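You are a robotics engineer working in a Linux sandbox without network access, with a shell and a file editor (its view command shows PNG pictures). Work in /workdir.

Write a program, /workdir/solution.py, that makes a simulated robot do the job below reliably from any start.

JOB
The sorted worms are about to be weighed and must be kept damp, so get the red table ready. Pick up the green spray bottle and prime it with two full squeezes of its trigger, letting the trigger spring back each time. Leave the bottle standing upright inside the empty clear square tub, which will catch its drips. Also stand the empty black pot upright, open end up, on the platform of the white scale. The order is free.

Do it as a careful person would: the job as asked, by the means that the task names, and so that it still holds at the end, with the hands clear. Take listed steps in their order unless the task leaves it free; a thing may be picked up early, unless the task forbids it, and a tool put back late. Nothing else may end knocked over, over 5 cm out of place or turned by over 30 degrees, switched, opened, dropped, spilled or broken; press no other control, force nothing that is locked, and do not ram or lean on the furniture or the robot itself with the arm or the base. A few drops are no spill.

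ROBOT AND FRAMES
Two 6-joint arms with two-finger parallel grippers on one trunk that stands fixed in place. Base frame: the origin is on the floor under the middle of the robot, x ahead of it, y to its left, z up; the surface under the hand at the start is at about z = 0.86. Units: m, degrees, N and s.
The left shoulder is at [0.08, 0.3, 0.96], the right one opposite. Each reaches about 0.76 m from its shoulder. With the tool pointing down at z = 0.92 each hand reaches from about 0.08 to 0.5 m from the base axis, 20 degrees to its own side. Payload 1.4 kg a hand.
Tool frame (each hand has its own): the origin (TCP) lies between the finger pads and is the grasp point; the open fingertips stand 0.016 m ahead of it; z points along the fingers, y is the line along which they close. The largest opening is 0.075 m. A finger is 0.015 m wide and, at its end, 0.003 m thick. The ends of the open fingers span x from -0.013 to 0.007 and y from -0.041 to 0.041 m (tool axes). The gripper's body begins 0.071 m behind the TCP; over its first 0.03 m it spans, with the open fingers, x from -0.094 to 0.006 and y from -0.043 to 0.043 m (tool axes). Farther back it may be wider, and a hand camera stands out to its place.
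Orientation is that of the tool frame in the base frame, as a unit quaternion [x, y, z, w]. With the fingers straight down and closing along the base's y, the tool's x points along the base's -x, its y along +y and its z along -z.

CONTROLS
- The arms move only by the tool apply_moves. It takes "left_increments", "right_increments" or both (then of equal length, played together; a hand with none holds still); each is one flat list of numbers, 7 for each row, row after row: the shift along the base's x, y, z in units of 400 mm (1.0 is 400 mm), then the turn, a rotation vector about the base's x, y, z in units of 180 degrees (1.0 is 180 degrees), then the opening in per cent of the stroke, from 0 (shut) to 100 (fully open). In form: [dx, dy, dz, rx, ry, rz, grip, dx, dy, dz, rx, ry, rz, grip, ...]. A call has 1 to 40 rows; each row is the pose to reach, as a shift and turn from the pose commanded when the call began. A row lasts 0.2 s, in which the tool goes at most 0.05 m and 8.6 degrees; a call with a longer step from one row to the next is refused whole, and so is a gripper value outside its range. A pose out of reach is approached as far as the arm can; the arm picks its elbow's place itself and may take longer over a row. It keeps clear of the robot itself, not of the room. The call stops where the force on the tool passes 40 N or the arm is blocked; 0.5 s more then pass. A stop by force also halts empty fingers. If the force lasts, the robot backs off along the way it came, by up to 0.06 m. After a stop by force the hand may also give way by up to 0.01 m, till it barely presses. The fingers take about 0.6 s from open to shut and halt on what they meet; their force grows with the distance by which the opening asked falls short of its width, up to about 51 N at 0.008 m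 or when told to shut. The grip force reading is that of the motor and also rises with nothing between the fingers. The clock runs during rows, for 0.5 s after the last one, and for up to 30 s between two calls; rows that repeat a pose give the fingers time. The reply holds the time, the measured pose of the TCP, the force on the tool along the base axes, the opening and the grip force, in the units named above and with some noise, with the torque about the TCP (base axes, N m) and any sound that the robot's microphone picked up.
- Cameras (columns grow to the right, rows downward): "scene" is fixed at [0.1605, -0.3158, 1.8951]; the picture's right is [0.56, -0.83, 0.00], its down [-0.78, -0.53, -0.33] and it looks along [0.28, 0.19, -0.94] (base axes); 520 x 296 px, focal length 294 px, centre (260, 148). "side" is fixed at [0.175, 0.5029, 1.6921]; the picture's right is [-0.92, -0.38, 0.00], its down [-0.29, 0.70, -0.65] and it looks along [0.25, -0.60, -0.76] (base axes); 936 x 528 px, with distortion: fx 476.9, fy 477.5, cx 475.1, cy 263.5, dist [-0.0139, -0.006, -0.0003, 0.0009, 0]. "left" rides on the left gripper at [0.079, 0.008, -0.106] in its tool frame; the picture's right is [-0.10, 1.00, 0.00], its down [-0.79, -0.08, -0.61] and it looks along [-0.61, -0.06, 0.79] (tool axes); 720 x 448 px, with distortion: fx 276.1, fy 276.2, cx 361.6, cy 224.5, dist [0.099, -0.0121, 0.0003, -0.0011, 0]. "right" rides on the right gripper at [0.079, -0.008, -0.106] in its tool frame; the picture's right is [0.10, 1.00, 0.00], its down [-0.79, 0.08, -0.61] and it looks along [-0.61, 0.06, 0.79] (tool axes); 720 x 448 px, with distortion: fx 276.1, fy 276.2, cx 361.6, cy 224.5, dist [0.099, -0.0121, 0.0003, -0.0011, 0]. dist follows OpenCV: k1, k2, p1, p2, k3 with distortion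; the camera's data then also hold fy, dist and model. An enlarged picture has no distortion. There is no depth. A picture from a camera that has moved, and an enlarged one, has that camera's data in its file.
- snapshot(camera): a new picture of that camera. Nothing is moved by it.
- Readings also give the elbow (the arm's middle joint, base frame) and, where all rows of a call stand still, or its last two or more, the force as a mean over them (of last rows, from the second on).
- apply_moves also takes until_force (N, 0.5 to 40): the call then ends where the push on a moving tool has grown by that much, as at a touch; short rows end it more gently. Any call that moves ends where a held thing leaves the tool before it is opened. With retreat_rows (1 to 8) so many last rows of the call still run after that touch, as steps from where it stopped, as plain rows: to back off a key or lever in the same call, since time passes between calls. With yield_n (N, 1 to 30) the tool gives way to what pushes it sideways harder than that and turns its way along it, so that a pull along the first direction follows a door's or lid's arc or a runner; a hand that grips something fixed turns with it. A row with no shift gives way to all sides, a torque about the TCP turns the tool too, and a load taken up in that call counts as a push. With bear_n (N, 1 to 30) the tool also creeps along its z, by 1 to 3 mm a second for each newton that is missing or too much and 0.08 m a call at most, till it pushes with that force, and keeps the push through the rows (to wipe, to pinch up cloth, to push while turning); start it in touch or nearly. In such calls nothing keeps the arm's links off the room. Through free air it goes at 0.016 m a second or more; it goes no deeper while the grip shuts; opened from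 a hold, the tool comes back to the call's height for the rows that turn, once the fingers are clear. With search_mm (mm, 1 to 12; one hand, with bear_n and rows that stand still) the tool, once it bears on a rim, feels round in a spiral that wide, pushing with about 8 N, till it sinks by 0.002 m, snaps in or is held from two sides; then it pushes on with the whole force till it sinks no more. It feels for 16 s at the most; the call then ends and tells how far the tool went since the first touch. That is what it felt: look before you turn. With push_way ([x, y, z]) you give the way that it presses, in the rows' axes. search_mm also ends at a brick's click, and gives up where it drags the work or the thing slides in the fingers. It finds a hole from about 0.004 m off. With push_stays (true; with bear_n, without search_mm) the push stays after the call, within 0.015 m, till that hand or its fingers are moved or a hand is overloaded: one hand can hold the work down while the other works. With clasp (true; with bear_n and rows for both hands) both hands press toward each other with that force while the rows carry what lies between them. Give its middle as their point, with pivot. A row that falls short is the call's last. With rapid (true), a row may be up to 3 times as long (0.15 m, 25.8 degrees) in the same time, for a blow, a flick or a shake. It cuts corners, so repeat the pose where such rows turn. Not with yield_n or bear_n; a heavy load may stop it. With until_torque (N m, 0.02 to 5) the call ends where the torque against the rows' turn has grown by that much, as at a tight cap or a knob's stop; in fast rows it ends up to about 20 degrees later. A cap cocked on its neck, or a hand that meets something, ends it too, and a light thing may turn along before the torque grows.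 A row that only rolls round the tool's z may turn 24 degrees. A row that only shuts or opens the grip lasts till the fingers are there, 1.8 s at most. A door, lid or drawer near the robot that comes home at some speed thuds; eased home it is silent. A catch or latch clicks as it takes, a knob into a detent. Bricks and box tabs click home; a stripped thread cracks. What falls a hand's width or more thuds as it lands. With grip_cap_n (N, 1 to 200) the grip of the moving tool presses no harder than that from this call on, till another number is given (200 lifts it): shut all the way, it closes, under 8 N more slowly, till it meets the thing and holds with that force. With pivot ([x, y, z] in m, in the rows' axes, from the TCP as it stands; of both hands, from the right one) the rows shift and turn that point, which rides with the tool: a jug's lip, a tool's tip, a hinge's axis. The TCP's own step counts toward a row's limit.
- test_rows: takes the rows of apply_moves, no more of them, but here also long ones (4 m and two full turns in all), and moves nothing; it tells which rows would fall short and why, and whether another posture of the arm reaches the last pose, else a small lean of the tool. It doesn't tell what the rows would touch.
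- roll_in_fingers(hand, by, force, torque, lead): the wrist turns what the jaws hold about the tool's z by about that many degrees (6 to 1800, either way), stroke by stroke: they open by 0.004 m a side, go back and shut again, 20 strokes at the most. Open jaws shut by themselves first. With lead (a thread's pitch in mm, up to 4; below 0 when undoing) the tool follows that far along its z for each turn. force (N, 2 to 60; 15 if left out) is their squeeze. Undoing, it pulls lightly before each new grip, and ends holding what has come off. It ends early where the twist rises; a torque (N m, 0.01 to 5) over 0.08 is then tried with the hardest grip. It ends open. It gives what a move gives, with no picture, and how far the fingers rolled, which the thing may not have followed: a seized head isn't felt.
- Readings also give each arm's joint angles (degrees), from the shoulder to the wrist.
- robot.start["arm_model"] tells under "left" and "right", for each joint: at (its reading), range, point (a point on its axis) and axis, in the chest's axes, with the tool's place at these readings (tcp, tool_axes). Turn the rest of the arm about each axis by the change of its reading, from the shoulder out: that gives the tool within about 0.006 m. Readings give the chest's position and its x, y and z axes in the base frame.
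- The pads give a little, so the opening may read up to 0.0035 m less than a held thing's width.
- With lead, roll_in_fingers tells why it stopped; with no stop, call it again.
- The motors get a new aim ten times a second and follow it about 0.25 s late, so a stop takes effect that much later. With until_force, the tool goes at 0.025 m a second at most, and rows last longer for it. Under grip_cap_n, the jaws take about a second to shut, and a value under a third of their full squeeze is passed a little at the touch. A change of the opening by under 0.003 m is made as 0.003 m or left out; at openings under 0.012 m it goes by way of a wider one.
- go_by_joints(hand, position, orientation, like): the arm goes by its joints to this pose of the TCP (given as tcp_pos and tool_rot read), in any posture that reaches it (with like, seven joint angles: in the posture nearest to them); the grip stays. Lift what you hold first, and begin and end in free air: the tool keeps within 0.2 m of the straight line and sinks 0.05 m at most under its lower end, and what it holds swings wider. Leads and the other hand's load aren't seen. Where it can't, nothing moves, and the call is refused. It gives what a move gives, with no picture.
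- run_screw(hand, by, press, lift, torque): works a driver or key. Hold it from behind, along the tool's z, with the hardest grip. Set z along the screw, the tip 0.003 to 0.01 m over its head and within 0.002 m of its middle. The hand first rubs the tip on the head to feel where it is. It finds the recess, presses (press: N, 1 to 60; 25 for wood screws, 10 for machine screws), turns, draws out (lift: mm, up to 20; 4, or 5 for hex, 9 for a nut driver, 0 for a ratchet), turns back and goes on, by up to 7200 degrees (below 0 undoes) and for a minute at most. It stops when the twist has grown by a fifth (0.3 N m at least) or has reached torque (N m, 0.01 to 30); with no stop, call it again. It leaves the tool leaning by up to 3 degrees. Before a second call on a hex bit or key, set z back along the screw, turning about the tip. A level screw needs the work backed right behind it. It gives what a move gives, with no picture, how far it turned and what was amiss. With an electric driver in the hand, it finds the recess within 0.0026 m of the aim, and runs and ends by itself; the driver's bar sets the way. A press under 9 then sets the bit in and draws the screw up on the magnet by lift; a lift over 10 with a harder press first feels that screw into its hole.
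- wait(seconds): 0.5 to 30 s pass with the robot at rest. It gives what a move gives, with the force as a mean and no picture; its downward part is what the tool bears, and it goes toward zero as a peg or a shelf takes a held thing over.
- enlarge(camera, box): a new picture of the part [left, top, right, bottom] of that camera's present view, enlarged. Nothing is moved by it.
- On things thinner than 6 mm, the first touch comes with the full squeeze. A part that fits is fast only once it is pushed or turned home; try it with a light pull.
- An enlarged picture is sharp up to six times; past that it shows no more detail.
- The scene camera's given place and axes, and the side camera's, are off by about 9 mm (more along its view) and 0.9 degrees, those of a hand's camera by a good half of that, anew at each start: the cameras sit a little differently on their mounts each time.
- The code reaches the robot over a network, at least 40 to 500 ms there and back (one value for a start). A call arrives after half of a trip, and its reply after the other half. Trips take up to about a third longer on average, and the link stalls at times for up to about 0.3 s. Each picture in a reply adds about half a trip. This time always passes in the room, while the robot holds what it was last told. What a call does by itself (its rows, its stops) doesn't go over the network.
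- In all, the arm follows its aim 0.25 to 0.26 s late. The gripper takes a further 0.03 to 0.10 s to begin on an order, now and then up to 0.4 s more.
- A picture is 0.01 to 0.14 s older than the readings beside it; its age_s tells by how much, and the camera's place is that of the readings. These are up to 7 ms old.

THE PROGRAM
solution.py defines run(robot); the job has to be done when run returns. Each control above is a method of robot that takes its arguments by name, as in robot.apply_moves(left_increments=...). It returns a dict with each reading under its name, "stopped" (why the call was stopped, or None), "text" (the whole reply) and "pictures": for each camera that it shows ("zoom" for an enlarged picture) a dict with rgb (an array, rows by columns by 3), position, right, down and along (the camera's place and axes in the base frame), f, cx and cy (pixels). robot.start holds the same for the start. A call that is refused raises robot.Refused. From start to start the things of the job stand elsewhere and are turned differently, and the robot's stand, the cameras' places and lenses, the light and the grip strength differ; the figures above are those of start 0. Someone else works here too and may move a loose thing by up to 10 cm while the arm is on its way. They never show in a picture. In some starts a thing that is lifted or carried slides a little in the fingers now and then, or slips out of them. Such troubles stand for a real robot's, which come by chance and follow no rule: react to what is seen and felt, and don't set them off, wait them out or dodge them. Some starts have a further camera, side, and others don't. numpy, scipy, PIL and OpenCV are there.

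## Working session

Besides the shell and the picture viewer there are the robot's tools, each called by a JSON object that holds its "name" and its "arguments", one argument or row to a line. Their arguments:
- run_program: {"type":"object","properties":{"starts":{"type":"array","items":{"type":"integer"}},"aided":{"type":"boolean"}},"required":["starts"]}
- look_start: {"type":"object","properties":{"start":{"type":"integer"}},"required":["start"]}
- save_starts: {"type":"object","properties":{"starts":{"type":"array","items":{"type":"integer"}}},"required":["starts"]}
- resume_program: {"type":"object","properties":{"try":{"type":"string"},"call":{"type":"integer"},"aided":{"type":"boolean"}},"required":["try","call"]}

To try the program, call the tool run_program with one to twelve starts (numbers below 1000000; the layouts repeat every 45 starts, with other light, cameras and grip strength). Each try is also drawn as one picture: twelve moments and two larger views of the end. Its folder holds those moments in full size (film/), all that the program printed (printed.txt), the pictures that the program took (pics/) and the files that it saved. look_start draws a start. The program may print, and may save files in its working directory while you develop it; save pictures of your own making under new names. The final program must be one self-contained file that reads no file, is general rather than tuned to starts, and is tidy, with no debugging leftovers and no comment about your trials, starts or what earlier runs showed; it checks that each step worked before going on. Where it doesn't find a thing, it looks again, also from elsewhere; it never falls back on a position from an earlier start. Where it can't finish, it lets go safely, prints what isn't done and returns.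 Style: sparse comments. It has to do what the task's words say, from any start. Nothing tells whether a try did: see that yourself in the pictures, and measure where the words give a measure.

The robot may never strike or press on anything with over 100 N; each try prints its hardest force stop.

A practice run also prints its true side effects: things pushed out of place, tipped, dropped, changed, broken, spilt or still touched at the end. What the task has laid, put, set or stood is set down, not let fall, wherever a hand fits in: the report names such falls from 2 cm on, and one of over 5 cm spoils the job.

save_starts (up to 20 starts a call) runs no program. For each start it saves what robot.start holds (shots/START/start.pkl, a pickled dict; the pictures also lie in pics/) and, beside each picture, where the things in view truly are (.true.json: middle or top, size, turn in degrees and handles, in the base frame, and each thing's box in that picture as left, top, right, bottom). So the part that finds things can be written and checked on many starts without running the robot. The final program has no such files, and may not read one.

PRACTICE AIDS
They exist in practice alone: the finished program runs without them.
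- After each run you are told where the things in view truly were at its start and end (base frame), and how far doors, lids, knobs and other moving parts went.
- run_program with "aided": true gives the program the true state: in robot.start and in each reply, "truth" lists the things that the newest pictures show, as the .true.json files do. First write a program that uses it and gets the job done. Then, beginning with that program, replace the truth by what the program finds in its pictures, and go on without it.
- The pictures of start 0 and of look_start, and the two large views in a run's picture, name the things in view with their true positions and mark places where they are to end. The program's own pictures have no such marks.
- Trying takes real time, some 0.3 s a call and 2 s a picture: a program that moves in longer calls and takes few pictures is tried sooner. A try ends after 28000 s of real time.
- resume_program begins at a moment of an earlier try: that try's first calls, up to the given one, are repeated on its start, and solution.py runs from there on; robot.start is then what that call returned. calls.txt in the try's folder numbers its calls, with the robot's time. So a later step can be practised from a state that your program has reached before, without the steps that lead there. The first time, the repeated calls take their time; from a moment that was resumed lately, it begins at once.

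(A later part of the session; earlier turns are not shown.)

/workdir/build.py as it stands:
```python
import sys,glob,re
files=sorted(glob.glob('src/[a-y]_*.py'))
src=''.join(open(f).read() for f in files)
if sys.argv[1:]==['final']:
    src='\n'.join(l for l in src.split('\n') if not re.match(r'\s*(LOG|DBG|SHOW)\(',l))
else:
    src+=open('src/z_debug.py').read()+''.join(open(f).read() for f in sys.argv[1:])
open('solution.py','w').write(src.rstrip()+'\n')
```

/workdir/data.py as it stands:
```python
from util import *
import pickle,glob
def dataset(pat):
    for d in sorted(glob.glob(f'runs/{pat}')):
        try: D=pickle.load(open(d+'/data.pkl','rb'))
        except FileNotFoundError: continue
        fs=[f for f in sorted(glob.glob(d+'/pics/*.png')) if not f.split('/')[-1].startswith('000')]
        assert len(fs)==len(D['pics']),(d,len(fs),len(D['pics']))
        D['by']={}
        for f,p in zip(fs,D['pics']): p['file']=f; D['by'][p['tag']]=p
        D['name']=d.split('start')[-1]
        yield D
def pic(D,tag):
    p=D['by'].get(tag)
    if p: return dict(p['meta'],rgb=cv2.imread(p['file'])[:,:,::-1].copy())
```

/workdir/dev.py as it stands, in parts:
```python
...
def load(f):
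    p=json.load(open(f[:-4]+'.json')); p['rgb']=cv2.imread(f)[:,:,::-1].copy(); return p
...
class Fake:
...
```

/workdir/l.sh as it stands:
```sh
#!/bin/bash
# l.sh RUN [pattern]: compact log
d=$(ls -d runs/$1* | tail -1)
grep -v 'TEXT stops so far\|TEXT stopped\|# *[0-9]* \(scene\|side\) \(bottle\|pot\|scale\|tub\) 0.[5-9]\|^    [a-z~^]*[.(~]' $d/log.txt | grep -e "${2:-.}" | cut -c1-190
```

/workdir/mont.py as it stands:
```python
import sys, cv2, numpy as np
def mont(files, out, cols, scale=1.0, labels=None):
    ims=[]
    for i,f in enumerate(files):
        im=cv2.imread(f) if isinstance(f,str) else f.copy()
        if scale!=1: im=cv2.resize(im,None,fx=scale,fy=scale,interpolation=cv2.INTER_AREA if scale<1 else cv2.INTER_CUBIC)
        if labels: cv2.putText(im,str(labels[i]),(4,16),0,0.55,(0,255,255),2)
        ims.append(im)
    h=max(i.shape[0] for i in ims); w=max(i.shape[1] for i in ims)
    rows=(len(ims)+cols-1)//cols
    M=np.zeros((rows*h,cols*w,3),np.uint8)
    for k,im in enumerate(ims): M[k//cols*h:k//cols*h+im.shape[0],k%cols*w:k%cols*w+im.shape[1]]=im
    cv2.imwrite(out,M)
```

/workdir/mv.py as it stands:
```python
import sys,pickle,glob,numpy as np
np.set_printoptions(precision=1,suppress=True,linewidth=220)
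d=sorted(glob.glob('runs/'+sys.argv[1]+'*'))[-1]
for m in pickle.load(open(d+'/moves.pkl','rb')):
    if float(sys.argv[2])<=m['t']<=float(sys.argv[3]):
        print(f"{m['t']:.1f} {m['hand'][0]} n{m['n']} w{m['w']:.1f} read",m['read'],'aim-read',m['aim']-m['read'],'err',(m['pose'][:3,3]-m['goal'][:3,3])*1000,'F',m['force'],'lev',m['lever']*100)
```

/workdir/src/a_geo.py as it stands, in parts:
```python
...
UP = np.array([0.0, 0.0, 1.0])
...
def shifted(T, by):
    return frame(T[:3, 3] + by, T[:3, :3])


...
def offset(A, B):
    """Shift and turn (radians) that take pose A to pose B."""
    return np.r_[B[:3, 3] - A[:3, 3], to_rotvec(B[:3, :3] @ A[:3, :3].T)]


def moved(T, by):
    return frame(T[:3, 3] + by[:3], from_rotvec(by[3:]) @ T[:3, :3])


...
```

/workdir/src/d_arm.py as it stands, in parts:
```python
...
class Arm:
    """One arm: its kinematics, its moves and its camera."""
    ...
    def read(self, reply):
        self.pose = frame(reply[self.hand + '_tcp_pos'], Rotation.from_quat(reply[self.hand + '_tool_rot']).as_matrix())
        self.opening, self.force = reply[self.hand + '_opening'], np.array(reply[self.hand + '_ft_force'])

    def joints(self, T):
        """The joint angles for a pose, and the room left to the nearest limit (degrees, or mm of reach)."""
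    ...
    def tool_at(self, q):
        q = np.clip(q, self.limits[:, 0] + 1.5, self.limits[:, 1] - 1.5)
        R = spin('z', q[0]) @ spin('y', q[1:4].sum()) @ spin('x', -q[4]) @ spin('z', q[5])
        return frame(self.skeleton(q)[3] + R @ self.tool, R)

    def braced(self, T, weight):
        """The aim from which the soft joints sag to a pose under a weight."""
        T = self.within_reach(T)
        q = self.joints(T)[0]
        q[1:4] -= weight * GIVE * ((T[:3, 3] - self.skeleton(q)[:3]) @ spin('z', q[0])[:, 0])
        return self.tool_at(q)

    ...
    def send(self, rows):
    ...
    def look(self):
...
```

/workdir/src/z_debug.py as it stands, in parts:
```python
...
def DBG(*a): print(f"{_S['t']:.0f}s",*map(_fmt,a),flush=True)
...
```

View /workdir/view/m2.jpg

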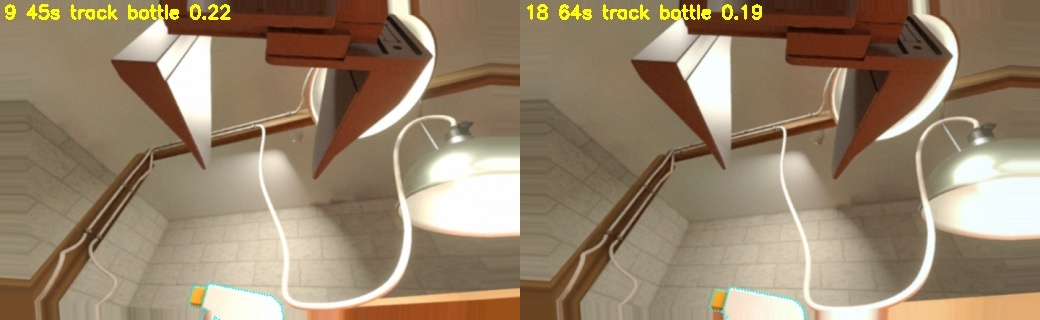

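View /workdir/view/m.jpg

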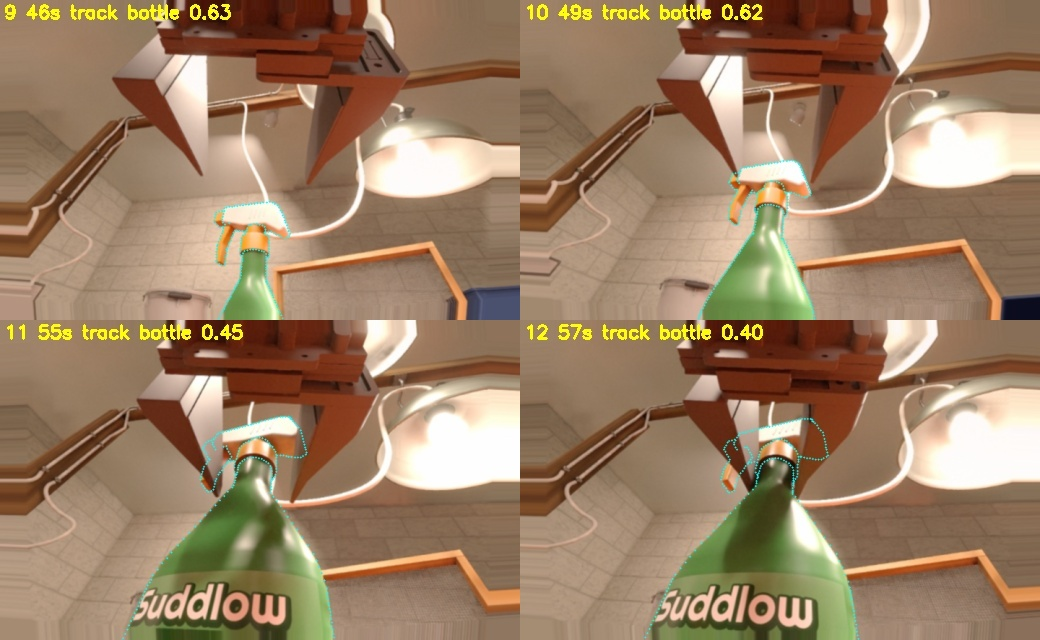

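View /workdir/runs/025_start1/film.png

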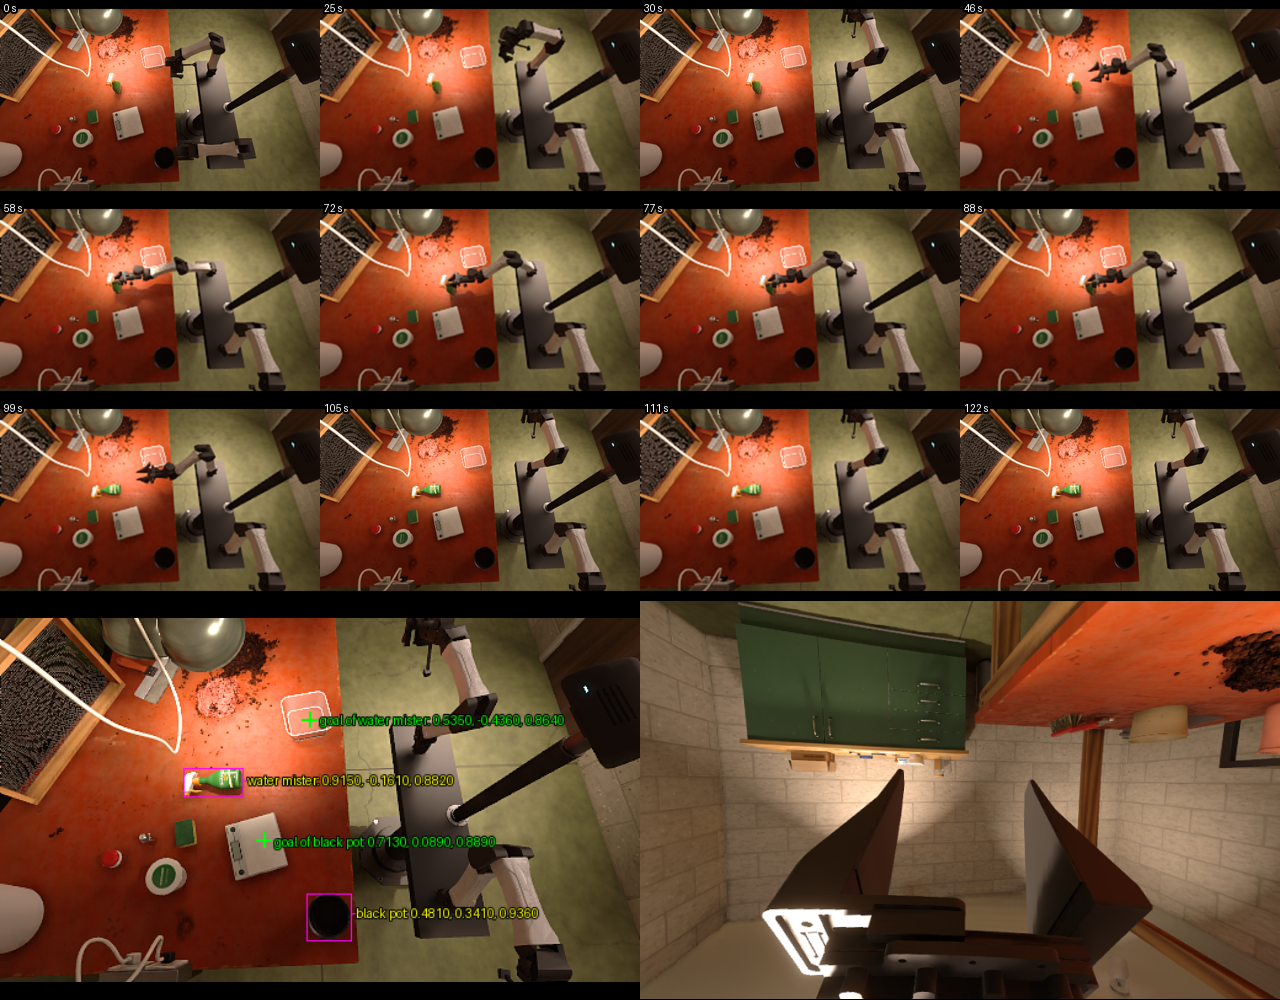

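```bash
cd /workdir && cat dev.py; cat > q1.py <<'E'
from dev import *
import pickle,glob,re
r=Fake(0); A={'left':Arm(r,'left'),'right':Arm(r,'right')}
for d in sorted(glob.glob('runs/02[1-9]*')):
    try: M=pickle.load(open(d+'/moves.pkl','rb'))
    except: continue
    out=[]
    for m in M:
        if m['w']>3:
            a=A[m['hand']]; aim=a.tool_at(m['aim']); e=offset(m['pose'],aim); g=offset(m['goal'],aim)
            out.append(f"{m['t']:.0f}:{norm(e[:3])*1000:.0f}/{np.degrees(norm(e[3:])):.0f}({norm(g[:3])*1000:.0f})n{m['n']}")
    print(d,' '.join(out)); print('   ',re.findall(r'STOPPED stopped in (row \d+)[^:]*: ([^;]*)',open(d+'/log.txt').read()))
E
python3 q1.py
```

```text
import glob,json,pickle,sys,os,time
for _f in sorted(glob.glob('/workdir/src/[a-y]_*.py')): exec(compile(open(_f).read(),_f,'exec'))
from mont import mont
from data import dataset,pic
np.set_printoptions(precision=4,suppress=True,linewidth=200)
def load(f):
    p=json.load(open(f[:-4]+'.json')); p['rgb']=cv2.imread(f)[:,:,::-1].copy(); return p
def shot(n): return pickle.load(open(f'/workdir/shots/{n}/start.pkl','rb'))
SHOTS=sorted(int(d) for d in os.listdir('/workdir/shots') if os.path.exists(f'/workdir/shots/{d}/start.pkl'))
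def hand_pose(o,h): return frame(o[h+'_tcp_pos'],Rotation.from_quat(o[h+'_tool_rot']).as_matrix())
def draw(view,items,k=1,crop=None):
    im=np.clip(view.rgb[:,:,::-1],0,255).astype(np.uint8).copy()
    if k!=1: im=cv2.resize(im,None,fx=k,fy=k,interpolation=cv2.INTER_CUBIC)
    for j,(shape,T) in enumerate(items):
        X,n,c=shape.outline(view,T,4/k)
        for u in view.project(apply(T,X)):
            if abs(u).max()<5000: cv2.circle(im,tuple(np.round((u+.5)*k-.5).astype(int).tolist()),1 if k>1.5 else 0,[(255,255,0),(255,0,255),(255,0,0),(0,255,255)][j%4],-1)
    if crop:
        shape,T=items[0]; u=view.project(apply(T,shape.middle))*k; h=crop*shape.radius/view.pixel(apply(T,shape.middle))*k
        im=cv2.warpAffine(im,np.array([[150/h,0,150-u[0]*150/h],[0,150/h,150-u[1]*150/h]]),(300,300),flags=cv2.INTER_AREA)
    return im
def truth_poses(T):
    if isinstance(T,list): T={t['name']:t for t in T}
    o={}
    if 'water mister' in T:
        b=T['water mister']; c=np.array(b['centre'])+0.01*spin('z',b['yaw'])[:,0]; o['bottle']=standing(c[0],c[1],b['yaw']+180)
    if 'black pot' in T: o['pot']=standing(*T['black pot']['centre'][:2])
    if 'scale platform' in T: o['scale']=standing(*T['scale platform']['top'][:2],T['scale']['yaw'] if 'scale' in T else T['scale platform']['yaw'])@frame((0,-.023,0))
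    if 'clear weighing tub' in T: o['tub']=standing(*T['clear weighing tub']['centre'][:2],T['clear weighing tub']['yaw'])
    return o
SH=dict(bottle=BOTTLE,pot=POT,scale=SCALE,tub=TUB); LONG=dict(bottle='water mister',pot='black pot',scale='scale platform',tub='clear weighing tub')
def all_sets(): return list(dataset('009*'))+list(dataset('010*'))
def LOG(*a): pass
def DBG(*a): pass
class Fake:
    def __init__(s,n): s.start=shot(n)
def layout(n):
    tr=[]
    for c in('scene','side','left','right'): tr+=json.load(open(f'/workdir/shots/{n}/pics/000_{c}.true.json'))['things']
    return truth_poses(tr)
def SHOW(*a): pass
runs/021_start12 50:22/3(80)n12 63:67/11(69)n12 64:67/11(69)n3 69:74/11(69)n6 70:74/11(69)n3 79:70/11(69)n24 80:70/11(69)n3 84:68/11(69)n3 85:68/11(69)n3 92:48/8(35)n1 93:55/9(42)n1 94:61/10(49)n1 95:66/10(55)n1 96:70/11(62)n1 96:73/12(69)n1 97:72/12(75)n1 98:76/12(82)n1
    [('row 12', 'the held thing left the tool')]
runs/022_start25 99:58/11(60)n2 101:59/10(60)n2 103:56/10(57)n2
    []
runs/023_start12 50:84/13(74)n14 55:104/19(71)n13 59:67/11(71)n13 60:70/12(71)n2 62:70/12(71)n2 63:66/11(71)n4 64:65/11(66)n2 66:59/11(66)n9 114:77/12(76)n14 115:75/12(76)n6 122:41/9(44)n29 124:41/8(45)n4 125:40/8(41)n2 172:32/7(40)n26 174:42/9(40)n2 177:37/8(38)n4 178:37/8(36)n2 181:30/8(36)n12 182:30/8(30)n2 185:29/7(30)n9
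    [('row 14', 'the arm was blocked'), ('row 13', 'the arm was blocked')]
runs/024_start12 
    [('row 1', 'the held thing left the tool')]
runs/025_start0 60:59/10(53)n14 62:64/10(53)n6 67:66/11(74)n18 72:41/8(55)n17 75:40/9(46)n9 76:38/8(41)n2 77:38/8(41)n2 79:32/7(41)n4 80:34/7(33)n2 83:32/7(32)n9 139:37/7(41)n14 141:31/6(41)n6 147:67/12(73)n26 149:62/11(72)n2 150:61/11(63)n2 193:36/9(44)n32 195:41/9(44)n2 200:37/8(41)n4 201:35/8(37)n2 204:32/8(36)n12 205:33/8(33)n2 208:30/8(32)n9
    []
runs/025_start1 62:87/13(87)n14 65:119/17(88)n6 72:112/20(83)n24 77:112/20(83)n13 83:112/20(83)n13 88:112/20(83)n13 93:18/2(83)n13
    [('row 6', 'the arm was blocked'), ('row 24', 'the arm was blocked'), ('row 13', 'the arm was blocked'), ('row 13', 'the arm was blocked'), ('row 13', 'the arm was blocked'), ('row 13', 'the held thing left the tool')]
runs/025_start2 
    []
runs/025_start3 66:93/13(102)n14 67:90/13(102)n6 72:50/10(48)n17 74:51/9(47)n2 75:51/9(49)n2 76:51/9(49)n2 77:44/9(50)n4 78:45/9(44)n2 81:41/9(44)n9 136:94/13(97)n14 138:78/12(97)n6 139:67/11(79)n4 145:41/8(35)n23 147:42/8(35)n2 148:46/9(41)n2 149:49/9(46)n2 150:49/9(46)n2 151:41/9(45)n4 152:38/8(41)n2 155:32/8(41)n9 204:38/7(34)n14 206:37/7(34)n6 210:41/9(40)n10 211:40/9(40)n2 254:33/8(31)n23 255:33/8(31)n2 256:32/8(32)n2 260:33/8(32)n2 260:33/8(33)n2 264:30/8(34)n12 264:32/8(30)n2 267:29/7(30)n9
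    []
```

```bash
cd /workdir && ls runs/025_start1 runs/025_start1/film | head -80; sed -n 28,60p runs/025_start1/calls.txt | cut -c1-200; python3 mv.py 025_start3 60 82; python3 mv.py 025_start3 132 146;  python3 mv.py 023_start12 46 62; grep -i 'stop' runs/022_start25/log.txt | head
```

```text
runs/025_start1:
calls.txt
film
film.png
log.txt
moves.pkl
pics
printed.txt
solution.py
v001.pkl
v001_scene.jpg
v002.pkl
v002_scene.jpg
v003.pkl
v003_scene.jpg
v004.pkl
v004_scene.jpg
v005.pkl
v005_side.jpg
v006.pkl
v006_side.jpg
v007.pkl
v007_side.jpg
v008.pkl
v008_side.jpg
v009.pkl
v009_track.jpg
v010.pkl
v010_track.jpg
v011.pkl
v011_track.jpg
v012.pkl
v012_track.jpg
v013.pkl
v013_scene.jpg
v014.pkl
v014_scene.jpg
v015.pkl
v015_scene.jpg
v016.pkl
v016_scene.jpg
v017.pkl
v017_scene.jpg
v018.pkl
v018_scene.jpg
v019.pkl
v019_scene.jpg
v020.pkl
v020_scene.jpg
v021.pkl
v021_side.jpg
v022.pkl
v022_side.jpg
v023.pkl
v023_side.jpg
v024.pkl
v024_side.jpg
v025.pkl
v025_side.jpg
v026.pkl
v026_side.jpg

runs/025_start1/film:
00_0s.png
01_25s.png
02_30s.png
03_46s.png
04_58s.png
05_72s.png
06_77s.png
07_88s.png
08_99s.png
09_105s.png
10_111s.png
11_122s.png
28 64.6 s apply_moves
29 65.7 s go_by_joints
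30 72.0 s apply_moves
31 73.2 s go_by_joints
32 77.3 s apply_moves
33 78.4 s go_by_joints
34 82.6 s apply_moves
35 83.7 s go_by_joints
36 87.8 s apply_moves
37 88.9 s go_by_joints
38 93.1 s apply_moves
39 94.1 s go_by_joints
40 96.0 s apply_moves
41 98.9 s apply_moves
42 104.8 s apply_moves
43 105.1 s snapshot
44 106.0 s enlarge
45 106.9 s enlarge
46 108.8 s enlarge
47 109.5 s enlarge
48 110.4 s enlarge
49 111.1 s enlarge
50 112.0 s enlarge
51 112.8 s enlarge
52 113.4 s snapshot
53 114.8 s enlarge
54 115.7 s enlarge
55 118.3 s enlarge
56 119.2 s enlarge
57 120.3 s enlarge
58 121.4 s enlarge
61.5 r n3 w0.0 read [17.  53.8 33.8  9.4 -8.3  1.9] aim-read [-0.1 -1.1  0.2 -0.8  0.1  0.1] err [ 0.6 -0.5 -0.8] F [ 1.5  0.9 -0.5] lev [69.7 48.4 23.2]
65.5 r n14 w6.0 read [16.9 53.9 30.  11.5 -8.3  2.1] aim-read [-0.1 -3.8 -1.6 -7.9  0.1 -0. ] err [ 1.6 -0.5  9.6] F [14.7  4.3 -3.3] lev [69.8 48.4 23.4]
67.4 r n6 w6.0 read [16.9 55.4 21.8 17.7 -8.2  2. ] aim-read [-0.1 -3.4 -2.3 -7.1  0.  -0. ] err [ 1.6 -0.6 11.7] F [-13.8  -3.6 -10.6] lev [69.8 48.  23.4]
72.2 r n17 w6.0 read [ 28.2  37.8  51.3  17.1 -61.3  14. ] aim-read [ 0.1 -3.  -0.9 -5.1 -1.5  0.6] err [ 4.1  3.1 -2.6] F [ 8.3  4.  -3. ] lev [55.9 39.7 14.5]
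73.8 r n2 w6.0 read [ 28.2  37.9  49.9  20.8 -61.4  17.8] aim-read [ 0.  -2.3 -2.3 -4.2 -1.6  0.2] err [ 1.9  3.8 -3.3] F [ 0.3 -0.7 -8. ] lev [55.7 39.5 14.3]
74.8 r n2 w6.0 read [ 28.1  37.9  49.2  22.  -62.4  18.2] aim-read [-0.  -2.5 -1.7 -5.  -1.6 -0.2] err [ 0.2  0.9 -1.2] F [-1.9 -1.5 -7.9] lev [55.5 39.2 14.1]
75.8 r n2 w6.0 read [ 28.1  37.9  49.1  22.  -62.4  18.2] aim-read [-0.  -2.6 -1.7 -5.1 -1.6 -0.2] err [ 0.2  0.9 -1. ] F [-2.2 -2.  -7.1] lev [55.5 39.2 14.1]
77.2 r n4 w6.0 read [ 28.1  37.9  51.2  19.7 -62.5  18.1] aim-read [-0.  -2.6 -0.2 -6.2 -1.5 -0.1] err [0.7 0.5 5.7] F [-3.1 -0.6 -3.8] lev [55.5 39.3 14.1]
78.3 r n2 w6.0 read [ 28.1  37.7  53.   18.1 -62.5  18.1] aim-read [ 0.  -2.5 -0.6 -6.1 -1.9 -0.2] err [ 0.2  0.2 -0.9] F [ 3.7  1.4 -4. ] lev [55.4 39.3 14.1]
80.7 r n9 w6.0 read [ 28.1  37.6  56.8  14.2 -62.5  18.2] aim-read [-0.  -2.1 -0.4 -6.5 -1.9 -0.3] err [-0.5  0.6  3.4] F [ 3.5  2.6 -3.4] lev [55.4 39.3 14.1]
132.0 l n3 w0.0 read [-37.8  51.1  38.5   3.7   0.5  -0.8] aim-read [-0.  -0.5 -0.5  0.4  0.1  0.1] err [ 0.7  0.4 -1.3] F [ 1.7 -1.4  0.1] lev [69.5 49.  23.7]
136.0 l n14 w6.0 read [-37.7  51.1  35.2   6.5   0.5  -0.7] aim-read [-0.1 -3.3 -2.4 -7.7  0.1  0. ] err [1.5 1.3 2.9] F [-10.2   8.4 -10.2] lev [69.5 49.  23.8]
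137.8 l n6 w6.0 read [-37.8  51.3  27.6  12.3   0.6  -0.7] aim-read [ 0.  -2.3 -2.3 -7.2 -0.  -0. ] err [-0.8  1.9 18.6] F [-8.3  7.1 -9.2] lev [69.3 48.7 23.9]
139.2 l n4 w4.8 read [-37.7  51.2  27.9  13.5   0.6  -0.7] aim-read [-0.1 -1.6 -2.2 -6.8 -0.   0. ] err [-1.4  3.5 12.6] F [ 1.9 -1.7 -3.7] lev [69.1 48.6 23.8]
145.2 l n23 w4.8 read [-25.7  30.   66.8  -0.9 -66.    3.5] aim-read [ 0.2 -2.5 -1.  -4.5 -0.7  0.5] err [ 2.3 -2.1 -5.9] F [ 1.7 -1.7 -3.6] lev [52.1 38.9 13.9]
46.0 r n3 w0.0 read [  9.6  42.6  45.6  12.4 -15.7   5.5] aim-read [-0.2  0.5  0.2 -0.1  0.3  0.3] err [-0.1  0.1  0.9] F [-2.3  0.3 -0.5] lev [65.4 47.5 22.3]
50.3 r n14 w6.0 read [  9.6  42.9  43.6  15.7 -15.1   5.6] aim-read [-0.2 -2.4 -2.8 -8.3 -0.3  0.2] err [ -1.9   1.3 -10. ] F [-1.3 -0.2 -0.3] lev [65.3 47.3 22.1]
55.0 r n13 w6.0 read [ 9.1 11.4 85.8  9.  -8.4  3.7] aim-read [ -0.5  -3.7  -2.1 -12.9   0.7  -0.1] err [ -5.7   2.5 -32.7] F [-0.5  0.1 -2.9] lev [52.  46.7 21.7]
59.1 r n13 w6.0 read [ 8.7 10.5 85.   3.6 -7.8  3.8] aim-read [-0.2 -2.8 -1.3 -7.5  0.  -0.2] err [3.2 2.1 3.4] F [ 8.   2.5 -1.5] lev [52.8 48.  22.9]
60.5 r n2 w6.0 read [ 8.7 10.5 85.   3.6 -7.9  3.8] aim-read [-0.1 -2.8 -1.8 -7.  -0.2 -0.2] err [3.1 2.3 1. ] F [ 3.6  1.3 -5.6] lev [52.8 48.  22.9]
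61.5 r n2 w6.0 read [ 8.7 10.5 85.   3.6 -7.9  3.8] aim-read [-0.1 -2.8 -1.8 -7.  -0.2 -0.2] err [3.1 2.2 1. ] F [ 4.5  0.4 -5. ] lev [52.8 48.  22.9]
stops so far: 1
stopped in row 9 (right hand): the arm was blocked; the commanded pose is now the measured one
  TEXT stops so far: 1
 ['time: 98.1', 'stops so far: 1']
  TEXT stops so far: 1
 ['time: 100.0', 'stops so far: 1']
  TEXT stops so far: 1
 ['time: 102.1', 'stops so far: 1']
  TEXT stops so far: 1
```

```bash
cd /workdir && cat x1.py; sed -n 20,29p runs/025_start1/calls.txt; grep -n -B3 -A12 'stopped in row 9' runs/022_start25/log.txt | cut -c1-220 | head -60
```

```text
def _run(robot):
    import pickle
    class R: start=pickle.load(open('/workdir/shots/12/start.pkl','rb'))
    arm=Arm(R,'right'); arm.robot=robot
    M=pickle.load(open('/workdir/runs/023_start12/moves.pkl','rb'))
    m=[m for m in M if 45<m['t']<47][-1]
    arm.aim=arm.tool_at(m['aim']); arm.goal=start=m['goal']; arm.trim=m['trim']; arm.grip=0
    def go(h0,h1,w0,w1,n,tag):
        rows=[arm.braced(moved(shifted(start,(h0+(h1-h0)*(k+1)/n)*UP),m['trim']),w0+(w1-w0)*(k+1)/n) for k in range(n)]
        arm.weight=0.
        try:
            arm.send(rows); s=''
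        except Setback as e: s=str(e)[:70]
        o=offset(arm.pose,rows[-1])
        DBG(tag,n,w1,s,f'|d| {norm(o[:3])*1000:.0f}','from start',offset(start,arm.pose)[:3]*1000,arm.opening)
        arm.weight=0. if s else w1
        if not s: arm.goal=shifted(start,h1*UP)
        return s
    def reset():
        arm.play([start],weight=0.); arm.set_grip(STROKE); arm.settle(start); arm.set_grip(0)
    for n in (12,12,6,24,40,3):
        go(0,.02,0,6,n,'up'); reset()
    for rep in range(2):
        go(0,.01,0,3,5,'pre')
        for w in np.arange(3,6.5,.25):
            if go(.01,.01,w,w+.25,1+2*rep,'steps'): break
        reset()
20 49.5 s snapshot
21 51.2 s apply_moves
22 52.4 s apply_moves
23 55.1 s apply_moves
24 55.4 s snapshot
25 57.4 s apply_moves
26 57.7 s snapshot
27 62.1 s apply_moves
28 64.6 s apply_moves
29 65.7 s go_by_joints
19-chest position: [0.0001, -0.0001, 0.96]
20-chest axes: [[1.0, 0.0, -0.0001], [0.0, 1.0, 0.0], [0.0001, 0.0, 1.0]]
21-stops so far: 1
22:stopped in row 9 (right hand): the arm was blocked; the commanded pose is now the measured one
23-  TEXT stops so far: 1
24-97s still [-0.1 -0.2 -1.8] [-0.   0.2  0. ]
25- ['time: 98.1', 'stops so far: 1']
26-97s joints [3.9 1.  3.6] [ 0.7 -0.3  0. ] 0.0237
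27-  TEXT stops so far: 1
28-99s still [3.  0.7 1.7] [ 0.6 -0.2 -0. ]
29- ['time: 100.0', 'stops so far: 1']
30-99s joints [0.9 0.5 0.1] [ 0.6 -0.4 -0. ] 0.0237
31-  TEXT stops so far: 1
32-101s still [0.9 0.6 0.4] [ 0.6 -0.4 -0. ]
33- ['time: 102.1', 'stops so far: 1']
34-101s joints [1.9 1.9 2.7] [ 0.5 -0.3  0.4] 0.0237
```

View /workdir/runs/025_start1/film/07_88s.png

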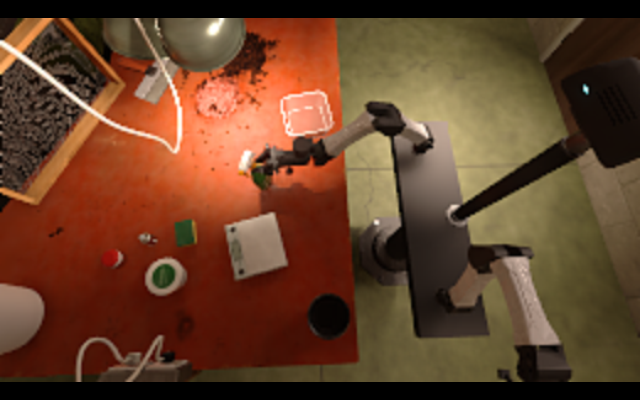

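```bash
cd /workdir && cat > x1.py <<'E'
def _run(robot):
    import pickle
    class R: start=pickle.load(open('/workdir/shots/1/start.pkl','rb'))
    arm=Arm(R,'right'); arm.robot=robot
    M=pickle.load(open('/workdir/runs/025_start1/moves.pkl','rb'))
    m=[m for m in M if 61<m['t']<63][-1]
    arm.aim=arm.tool_at(m['aim']); arm.goal=start=m['goal']; arm.trim=m['trim']; arm.grip=0
    def go(h0,h1,n,tag,w=6.):
        rows=[arm.braced(moved(shifted(start,(h0+(h1-h0)*(k+1)/n)*UP),m['trim']),w) for k in range(n)]
        arm.weight=w
        try:
            arm.send(rows); s=''
        except Setback as e: s=str(e)[:70]
        o=offset(arm.pose,rows[-1])
        DBG(tag,n,h1,s,f'|d| {norm(o[:3])*1000:.0f} {np.degrees(norm(o[3:])):.1f}','from start',offset(start,arm.pose)[:3]*1000,arm.opening,arm.force,arm.joints(rows[-1])[0]-arm.joints(arm.pose)[0])
        return s
    for k in range(8):
        s=go(.003*k,.003*(k+1),1,'step')
        if k%2 or s: arm.look()
        if s: break
E
python3 build.py x1.py
```

```text
(no output)
```

{"name": "resume_program", "arguments": {
  "try": "025_start1",
  "call": 27,
  "aided": true
}}

```text
start 1: the program ran to its end; ended at 65 s after 3 calls; force stops 0; side effects: mister is still touched; picture: runs/026_start1/film.png
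truly, at the start (base frame, m): water mister middle [0.824, -0.174, 0.972], turned -100.0 degrees; water mister trigger middle [0.83, -0.143, 1.04], turned to -0.0 degrees (shut 0.0, open 20.0); weigh tub top [0.535, -0.436, 0.864], turned 11.0 degrees; black pot middle [0.481, 0.341, 0.936], turned -45.0 degrees; scale platform top [0.713, 0.089, 0.889], turned 105.0 degrees; clear weighing tub middle [0.535, -0.436, 0.899], turned 11.0 degrees
truly, at the end (base frame, m): water mister middle [0.826, -0.174, 0.975], turned -98.0 degrees; water mister trigger middle [0.832, -0.144, 1.043], turned to -0.0 degrees (shut 0.0, open 20.0); weigh tub top [0.535, -0.436, 0.864], turned 11.0 degrees; black pot middle [0.481, 0.341, 0.936], turned -45.0 degrees; scale platform top [0.713, 0.089, 0.889], turned 105.0 degrees; scale power key middle [0.823, 0.034, 0.882], slid to -0.0 (shut 0.0, open 0.002); sponge middle [1.0, 0.04, 0.876]; scale middle [0.736, 0.095, 0.875], turned 105.0 degrees; big lamp cord middle [0.964, -0.261, 1.347]; tare key middle [0.782, 0.19, 0.882], slid to -0.0 (shut 0.0, open 0.002); clear weighing tub middle [0.535, -0.436, 0.899], turned 11.0 degrees; 500 g check weight middle [1.13, 0.06, 0.894], turned -90.0 degrees; bait cup lid middle [1.03, 0.2, 0.933], turned -90.0 degrees
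truly, parts that move: water mister trigger turns from 0 (shut) to 20 (open) degrees: -0 at the start, -0 to -0 on the way, -0 at the end; scale power key slides from 0 (shut) to 2 (open) mm: -0 at the start, -0 to -0 on the way, -0 at the end; tare key slides from 0 (shut) to 2 (open) mm: -0 at the start, -0 to -0 on the way, -0 at the end; small lamp turns from -30 (shut) to 30 (open) degrees: 0 at the start, 0 to 0 on the way, 0 at the end
    truth black [0.481, 0.341, 0.936] -45.0 0 [0.86, 1.013]
```

```bash
cd /workdir && ./l.sh 026
```

```text
  STOPPED stopped in row 1 (right hand): the arm was blocked; the commanded pose is now the measured one
64s step 1 0.003 stopped in row 1 (right hand): the arm was blocked; the commanded pose |d| 93 13.5 from start [ 0.4 -1.3 -2.7] 0.0278 [10.7  2.1 -6.2] [ 0.3 -2.9 -2.4 -8.1 -0.1 -0. ]
    truth water [0.826, -0.174, 0.975] -98.0 2 [0.862, 1.089]
    truth black [0.481, 0.341, 0.936] -45.0 0 [0.86, 1.013]
```

```bash
cd /workdir && cat > q1.py <<'E'
from dev import *
import pickle,glob,re
np.set_printoptions(precision=1)
rows=[]
for d in sorted(glob.glob('runs/02[1-9]*')):
    try: M=pickle.load(open(d+'/moves.pkl','rb'))
    except: continue
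    for m in M:
        e=m['aim']-m['read']
        if abs(e).max()>7.2: print(d[5:],f"{m['t']:.0f} n{m['n']}",e,m['force'],m['torque'],m['lever']*100)
E
python3 q1.py; sed -n 1,24p runs/022_start25/log.txt | cut -c1-200; tail -30 runs/022_start25/calls.txt | head -12
```

```text
021_start12 96 n1 [-0.2 -2.5 -1.7 -7.4 -0.1 -0.1] [-13.3  -2.7  -9.8] [0.07, -0.09, 0.03] [65.5 47.5 22.3]
021_start12 97 n1 [-0.1 -2.7 -1.1 -7.8 -0.1 -0.1] [-9.9 -2.3 -9.2] [-0.02, 0.03, 0.01] [65.6 47.6 22.5]
021_start12 98 n1 [-0.1 -2.9 -1.2 -8.  -0.  -0. ] [-5.9 -1.1 -7.4] [0.0, 0.05, 0.05] [65.7 47.7 22.5]
023_start12 50 n14 [-0.2 -2.4 -2.8 -8.3 -0.3  0.2] [-1.3 -0.2 -0.3] [-0.03, 0.27, 0.06] [65.3 47.3 22.1]
023_start12 55 n13 [ -0.5  -3.7  -2.1 -12.9   0.7  -0.1] [-0.5  0.1 -2.9] [0.05, -0.18, -0.02] [52.  46.7 21.7]
023_start12 59 n13 [-0.2 -2.8 -1.3 -7.5  0.  -0.2] [ 8.   2.5 -1.5] [-0.01, 0.13, -0.04] [52.8 48.  22.9]
023_start12 63 n4 [-0.  -2.4 -1.4 -7.7 -0.4 -0.2] [ 4.6  1.2 -2.8] [0.01, 0.1, -0.03] [52.7 47.9 22.9]
023_start12 64 n2 [-0.1 -2.6 -1.3 -7.3 -0.3 -0.3] [ 3.9  1.1 -4.5] [0.0, 0.04, 0.04] [52.6 47.8 22.9]
023_start12 66 n9 [-0.1 -1.8 -1.2 -7.7 -0.2 -0.2] [ 2.8  1.1 -3.4] [0.0, 0.1, 0.0] [52.4 47.6 23. ]
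025_start0 67 n18 [ 0.2 -2.2 -1.5 -7.6 -0.5 -0.4] [ 4.3  0.  -4.2] [0.04, 0.06, 0.09] [57.7 46.4 23.5]
025_start0 147 n26 [ 0.2 -1.1 -2.5 -8.8 -0.3  0.2] [-4.5 -1.9 -4.5] [-0.03, 0.25, 0.1] [54.9 47.6 23.1]
025_start1 62 n14 [ 0.1 -2.7 -2.2 -7.9 -0.  -0. ] [15.6  2.4 -5.8] [-0.01, 0.15, 0.01] [74.  49.4 24.4]
025_start1 65 n6 [ 0.2 -3.8 -3.3 -9.7 -0.  -0.1] [6.1 0.6 0.3] [-0.03, 0.15, 0.04] [74.1 49.5 24.4]
025_start1 72 n24 [ -0.1  -2.4  -3.2 -13.9   0.4  -0.1] [ 0.6  0.5 -0.5] [0.07, -0.03, 0.01] [64.4 46.6 24. ]
025_start1 77 n13 [ -0.1  -2.9  -2.1 -14.6   0.3  -0. ] [ 1.7 -0.6 -2. ] [-0.04, 0.03, -0.01] [64.7 46.7 24. ]
025_start1 83 n13 [  0.   -2.8  -2.3 -14.6   0.1  -0.1] [ 0.9  0.2 -3.2] [0.0, -0.07, -0.02] [64.7 46.7 24. ]
025_start1 88 n13 [ -0.1  -3.   -2.1 -14.4   0.2  -0.1] [ 0.6  1.  -2.8] [0.02, -0.02, 0.0] [64.7 46.7 24. ]
025_start3 66 n14 [-0.1 -3.8 -1.6 -7.9  0.1 -0. ] [14.7  4.3 -3.3] [-0.01, 0.23, -0.04] [69.8 48.4 23.4]
025_start3 136 n14 [-0.1 -3.3 -2.4 -7.7  0.1  0. ] [-10.2   8.4 -10.2] [0.01, -0.08, 0.03] [69.5 49.  23.8]
025_start3 138 n6 [ 0.  -2.3 -2.3 -7.2 -0.  -0. ] [-8.3  7.1 -9.2] [-0.02, -0.05, 0.0] [69.3 48.7 23.9]
026_start1 64 n1 [ 0.2 -3.3 -2.3 -8.7 -0.1 -0.1] [5.3 0.3 0.7] [-0.05, 0.19, 0.03] [74.1 49.4 24.4]
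time: 95.8
left_tcp_pos: [0.1172, 0.6141, 1.136]
left_tool_rot: [-0.557, 0.667, 0.318, 0.379]
left_ft_force: [-0.5, 0.2, -0.8]
left_wrist_torque: [0.02, -0.01, 0.01]
left_opening: 0.0749
left_grasp_force: 0.0
left_joint angles: [-79.6, -26.2, 0.0, 106.8, 40.1, 90.2, 0.1]
left_elbow: [0.0418, 0.205, 1.1969]
right_tcp_pos: [0.5777, -0.1641, 1.1228]
right_tool_rot: [-0.118, 0.873, 0.108, 0.462]
right_ft_force: [0.4, -0.5, -5.7]
right_wrist_torque: [0.04, -0.08, 0.03]
right_opening: 0.0237
right_grasp_force: 53.8
right_joint angles: [12.5, 23.3, 0.0, 59.6, 40.7, 83.1, 0.8]
right_elbow: [0.182, -0.273, 1.2018]
right joints allow a turn about the tool's z of: [110.0, -120.0]
chest position: [0.0001, -0.0001, 0.96]
chest axes: [[1.0, 0.0, -0.0001], [0.0, 1.0, 0.0], [0.0001, 0.0, 1.0]]
stops so far: 1
stopped in row 9 (right hand): the arm was blocked; the commanded pose is now the measured one
  TEXT stops so far: 1
97s still [-0.1 -0.2 -1.8] [-0.   0.2  0. ]
58 71.2 s snapshot
59 73.8 s apply_moves
60 73.9 s snapshot
61 76.4 s apply_moves
62 76.6 s snapshot
63 79.2 s apply_moves
64 80.0 s apply_moves
65 80.1 s snapshot
66 81.1 s apply_moves
67 81.2 s snapshot
68 82.4 s apply_moves
69 82.5 s snapshot
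```

```bash
cd /workdir && grep -H 'STOPPED' runs/*/log.txt | cut -c1-150; ls runs | tail -22 | tr '\n' ' '; python3 - <<'E'
import pickle
for m in pickle.load(open('runs/025_start1/moves.pkl','rb'))[-8:]: print(m['t'],m['opening'])
E
d=$(ls -d runs/02*start25 | head -1); ./l.sh 020_start25 | tail -32; sed -n 70,90p runs/020_start25/calls.txt
```

```text
runs/016_start12/log.txt:  STOPPED stopped in row 1 (right hand): the arm was blocked; the commanded pose is now the measured one
runs/017_start25/log.txt:  STOPPED stopped in row 9 (right hand): the arm was blocked; the commanded pose is now the measured one
runs/019_start25/log.txt:  STOPPED stopped in row 9 (right hand): the held thing left the tool; the commanded pose is now the measured one
runs/020_start12/log.txt:  STOPPED stopped in row 12 (right hand): the held thing left the tool; the commanded pose is now the measured one
runs/021_start12/log.txt:  STOPPED stopped in row 12 (right hand): the held thing left the tool; the commanded pose is now the measured one
runs/023_start12/log.txt:  STOPPED stopped in row 14 (right hand): the arm was blocked; the commanded pose is now the measured one
runs/023_start12/log.txt:  STOPPED stopped in row 13 (right hand): the arm was blocked; the commanded pose is now the measured one
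runs/024_start12/log.txt:  STOPPED stopped in row 1 (right hand): the held thing left the tool; the commanded pose is now the measured one
runs/025_start1/log.txt:  STOPPED stopped in row 6 (right hand): the arm was blocked; the commanded pose is now the measured one
runs/025_start1/log.txt:  STOPPED stopped in row 24 (right hand): the arm was blocked; the commanded pose is now the measured one
runs/025_start1/log.txt:  STOPPED stopped in row 13 (right hand): the arm was blocked; the commanded pose is now the measured one
runs/025_start1/log.txt:  STOPPED stopped in row 13 (right hand): the arm was blocked; the commanded pose is now the measured one
runs/025_start1/log.txt:  STOPPED stopped in row 13 (right hand): the arm was blocked; the commanded pose is now the measured one
runs/025_start1/log.txt:  STOPPED stopped in row 13 (right hand): the held thing left the tool; the commanded pose is now the measured one
runs/026_start1/log.txt:  STOPPED stopped in row 1 (right hand): the arm was blocked; the commanded pose is now the measured one
011_start0 011_start1 011_start2 012_start0 012_start1 013_start12 014_start12 015_start12 016_start12 017_start25 018_start25 019_start25 020_start12 021_start12 022_start25 023_start12 024_start12 025_start0 025_start1 025_start2 025_start3 026_start1 72.0 0.0277
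77.3 0.0277
82.6 0.0277
87.8 0.0277
93.1 0.0
96.0 0.0517
98.9 0.0517
104.8 0.0746ls: cannot access 'runs/020_start25*': No such file or directory
grep: /log.txt: No such file or directory
sed: can't read runs/020_start25/calls.txt: No such file or directory
```

```bash
cd /workdir && for r in 017 018 019 020 021 024; do echo "== $r"; ./l.sh $r | grep -v '^ *#' | grep -B5 -A4 STOPPED | cut -c1-170; done; grep -n "def play" -A22 runs/019_start25/solution.py | head -40
```

```text
== 017
84s w4 [ -2.2  -0.6 -20.3] [-0.5  3.4 -0.3] aim-read [ 0.1 -2.5 -1.3 -6.3 -0.   0.1] F [ 2.9  0.2 -3.4] read z 0.09973 ([0.577, -0.156, 1.073], 3)
84s w5 [ -0.8  -0.2 -18. ] [-0.3  2.8 -0.4] aim-read [ 0.  -2.7 -1.8 -6.7  0.1 -0. ] F [ 2.6  0.4 -4.1] read z 0.102 ([0.579, -0.155, 1.075], 3)
87s x-0.2 [  0.5   0.3 -10.5] [-0.3  1.5  0.1] aim-read [ 0.1 -2.2 -1.5 -6.  -0.3  0.5] F [5.8 1.1 0.3] read z 0.1095 ([0.482, -0.155, 1.084], 1)
90s x-0.1 [-3.1 -0.5 -5. ] [ 0.2  0.8 -0.4] aim-read [ 0.  -1.4 -2.2 -5.6  0.  -0. ] F [-11.4  -3.5 -14.1] read z 0.115 ([0.579, -0.154, 1.089], 1)
93s x0 [-32.3  -5.4 -37.4] [ 0.   2.5 -0.8] aim-read [-0.1 -4.   1.5 -8.4  0.5 -0.4] F [ 8.8  2.2 -0.7] read z 0.08263 ([0.654, -0.157, 1.096], 4)
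  STOPPED stopped in row 9 (right hand): the arm was blocked; the commanded pose is now the measured one
Traceback (most recent call last):
  File "solution.py", line 1197, in run
    try: _run(robot)
         ~~~~^^^^^^^
== 018
== 019
96s near 14  |d| 54 rot 9.2 [ 4.8  4.4 54.1] [ 0.4 -1.3 -3.5 -4.5 -0.4  0.5] 43 [ -9.8  -2.5 -14.3]
  STOPPED stopped in row 9 (right hand): the held thing left the tool; the commanded pose is now the measured one
  TEXT heard: thud
99s far 14  stopped in row 9 (right |d| 9 rot 0.9 [ 2.  -1.  -8.3] [-0.2 -1.2  3.9 -1.9  0.3 -0.6] 5.299 [3.9 0.8 2.1]
103s near 9  |d| 2 rot 1.1 [-1.5  1.  -1.7] [ 0.2  0.4 -0.9  1.4 -0.3  0.6] 40.42 [2.7 0.4 0.7]
106s far 9  |d| 4 rot 1.2 [ 3.6 -0.   1.8] [-0.1 -0.5  1.6 -2.2  0.3 -0.4] 7.585 [ 0.4  0.6 -0.2]
== 020
  STOPPED stopped in row 12 (right hand): the held thing left the tool; the commanded pose is now the measured one
50s up 12 6  stopped in row 12 (right hand): the held thing left t |d| 24 rot 2.7 from start [ 4.2  1.7 71.5] [ 1.6 -9.7  0.3] [-0.  -1.1 -1.1 -0.5 -0.2  0. ] 40.36
52s still 3 0  |d| 0 rot 0.0 from start [ 4.2  1.7 71.6] [ 1.6 -9.7  0.3] [ 0. -0.  0. -0.  0.  0.] 40.33
55s down 12 0  |d| 25 rot 3.5 from start [ 0.5 -0.1 25.3] [ 0.4 -3.5  0.2] [ 0.1  1.2  0.5  1.8 -0.2  0.2] 44.7
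56s up 6 6  |d| 8 rot 1.2 from start [ 3.1  0.7 87. ] [  1.8 -11.2   0.1] [ 0.  -0.8  0.6 -1.  -0.1  0.1] 38.64
== 021
  STOPPED stopped in row 12 (right hand): the held thing left the tool; the commanded pose is now the measured one
50s up 12 6  stopped in row 12 (right hand): the held thing left t |d| 22 rot 2.9 from start [ 4.1  1.6 73.6] [ 1.6 -9.5  0.4] [ 0.  -1.2 -0.3 -1.4 -0.4  0.1] 39.51
56s regrasp 0.0238
57s still 3 0  |d| 2 rot 0.1 from start [-0.6  0.7 -1.3] [ 0.  -0.1  0.1] [-0.1  0.2 -0.8  0.6 -0.   0. ] 45.98
60s down 12 0  |d| 2 rot 0.1 from start [-0.5  0.7 -1.3] [ 0.  -0.1  0.1] [-0.1  0.2 -0.7  0.6 -0.   0. ] 45.93
== 024
49s up 12 6  |d| 71 from start [ 0.9  0.6 22.5] 0.0238
60s up 12 6  |d| 66 from start [ 3.4  0.6 27.3] 0.0255
  STOPPED stopped in row 1 (right hand): the held thing left the tool; the commanded pose is now the measured one
Traceback (most recent call last):
  File "solution.py", line 1255, in run
    try: _run(robot)
         ~~~~^^^^^^^
505:    def play(self, poses, weight=None):
506-        """Moves through poses, bracing by and by for another weight if one is given."""
507-        weights = np.linspace(self.weight, self.weight if weight is None else weight, len(poses) + 1)[1:]
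508-        rows, self.goal, self.weight = [self.aim], poses[-1], weights[-1]
509-        for T, weight in zip(poses, weights):
510-            start, change = rows[-1], offset(rows[-1], self.braced(moved(T, self.trim), weight))
511-            count = int(max(norm(change[:3]) / 0.045, np.degrees(norm(change[3:])) / 8)) + 1
512-            rows += [moved(start, change * (k + 1) / count) for k in range(count)]
513-        for first in range(1, len(rows), 40):
514-            part = rows[first:first + 40]
515-            numbers = [[*(offset(self.aim, T) / np.repeat([0.4, np.pi], 3)), self.grip] for T in part]
516-            reply = self.robot.apply_moves(**{self.hand + '_increments': np.ravel(numbers).tolist()})
517-            self.read(reply)
518-            LOG(self, part, reply)
519-            if reply['stopped']:
520-                self.aim, self.goal, self.trim = self.pose, self.pose, np.zeros(6)
521-                raise Setback(f"the {self.hand} arm was stopped: {reply['stopped']}")
522-            self.aim = part[-1]
523-
524-    def set_grip(self, opening):
525-        self.grip = 100 * opening / STROKE
526-        self.play([self.goal] * 3)
527-
```

```bash
cd /workdir && cat > x1.py <<'E'
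def _run(robot):
    import pickle
    class R: start=pickle.load(open('/workdir/shots/1/start.pkl','rb'))
    arm=Arm(R,'right'); arm.robot=robot
    M=pickle.load(open('/workdir/runs/025_start1/moves.pkl','rb'))
    m=[m for m in M if 61<m['t']<63][-1]
    arm.aim=arm.tool_at(m['aim']); arm.goal=start=m['goal']; arm.trim=m['trim']; arm.grip=0
    def go(spec,tag):
        rows=[arm.braced(moved(shifted(start,h*UP),m['trim']),w) for h,w in spec]
        arm.weight=0
        try:
            arm.send(rows); s=''
        except Setback as e: s=str(e)[:70]
        o=offset(arm.pose,rows[-1])
        DBG(tag,len(rows),s,f'|d| {norm(o[:3])*1000:.0f} {np.degrees(norm(o[3:])):.1f}','from start',offset(start,arm.pose)[:3]*1000,arm.opening,arm.force,arm.joints(rows[-1])[0]-arm.joints(arm.pose)[0])
        return s
    L=lambda a,b,n:list(np.linspace(a,b,n))
    go(L((0,6),(.02,6),6)+[(.02,6)]*16+L((.02,6),(-.012,0),16),'still in the middle')
    go(L((-.012,0),(.025,6),16)+L((.025,6),(.015,6),4),'end downward')
    arm.look()
    go([(.015,6)]*3,'still')
    go(L((.015,6),(-.012,0),16),'down')
    for w in np.arange(-4,-9,-.4):
        if go([(-.012,w)]*2,f'press {w:.1f}'): break
E
python3 build.py x1.py
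```

```text
(no output)
```

{"name": "resume_program", "arguments": {
  "try": "025_start1",
  "call": 27,
  "aided": true
}}

```text
start 1: the program ran to its end; ended at 78 s after 5 calls; force stops 0; side effects: mister is still touched; picture: runs/027_start1/film.png
truly, at the start (base frame, m): water mister middle [0.824, -0.174, 0.972], turned -100.0 degrees; water mister trigger middle [0.83, -0.143, 1.04], turned to -0.0 degrees (shut 0.0, open 20.0); weigh tub top [0.535, -0.436, 0.864], turned 11.0 degrees; black pot middle [0.481, 0.341, 0.936], turned -45.0 degrees; scale platform top [0.713, 0.089, 0.889], turned 105.0 degrees; clear weighing tub middle [0.535, -0.436, 0.899], turned 11.0 degrees
truly, at the end (base frame, m): water mister middle [0.823, -0.174, 0.974], turned -98.0 degrees; water mister trigger middle [0.834, -0.143, 1.04], turned to -0.0 degrees (shut 0.0, open 20.0); weigh tub top [0.535, -0.436, 0.864], turned 11.0 degrees; black pot middle [0.481, 0.341, 0.936], turned -45.0 degrees; scale platform top [0.713, 0.089, 0.889], turned 105.0 degrees; scale power key middle [0.823, 0.034, 0.882], slid to -0.0 (shut 0.0, open 0.002); sponge middle [1.0, 0.04, 0.876]; scale middle [0.736, 0.095, 0.875], turned 105.0 degrees; big lamp cord middle [0.964, -0.261, 1.347]; tare key middle [0.782, 0.19, 0.882], slid to -0.0 (shut 0.0, open 0.002); clear weighing tub middle [0.535, -0.436, 0.899], turned 11.0 degrees; 500 g check weight middle [1.13, 0.06, 0.894], turned -90.0 degrees; bait cup lid middle [1.03, 0.2, 0.933], turned -90.0 degrees
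truly, parts that move: water mister trigger turns from 0 (shut) to 20 (open) degrees: -0 at the start, -0 to -0 on the way, -0 at the end; scale power key slides from 0 (shut) to 2 (open) mm: -0 at the start, -0 to -0 on the way, -0 at the end; tare key slides from 0 (shut) to 2 (open) mm: -0 at the start, -0 to -0 on the way, -0 at the end
Refused: row 1 steps farther than a row can; nothing moved
```

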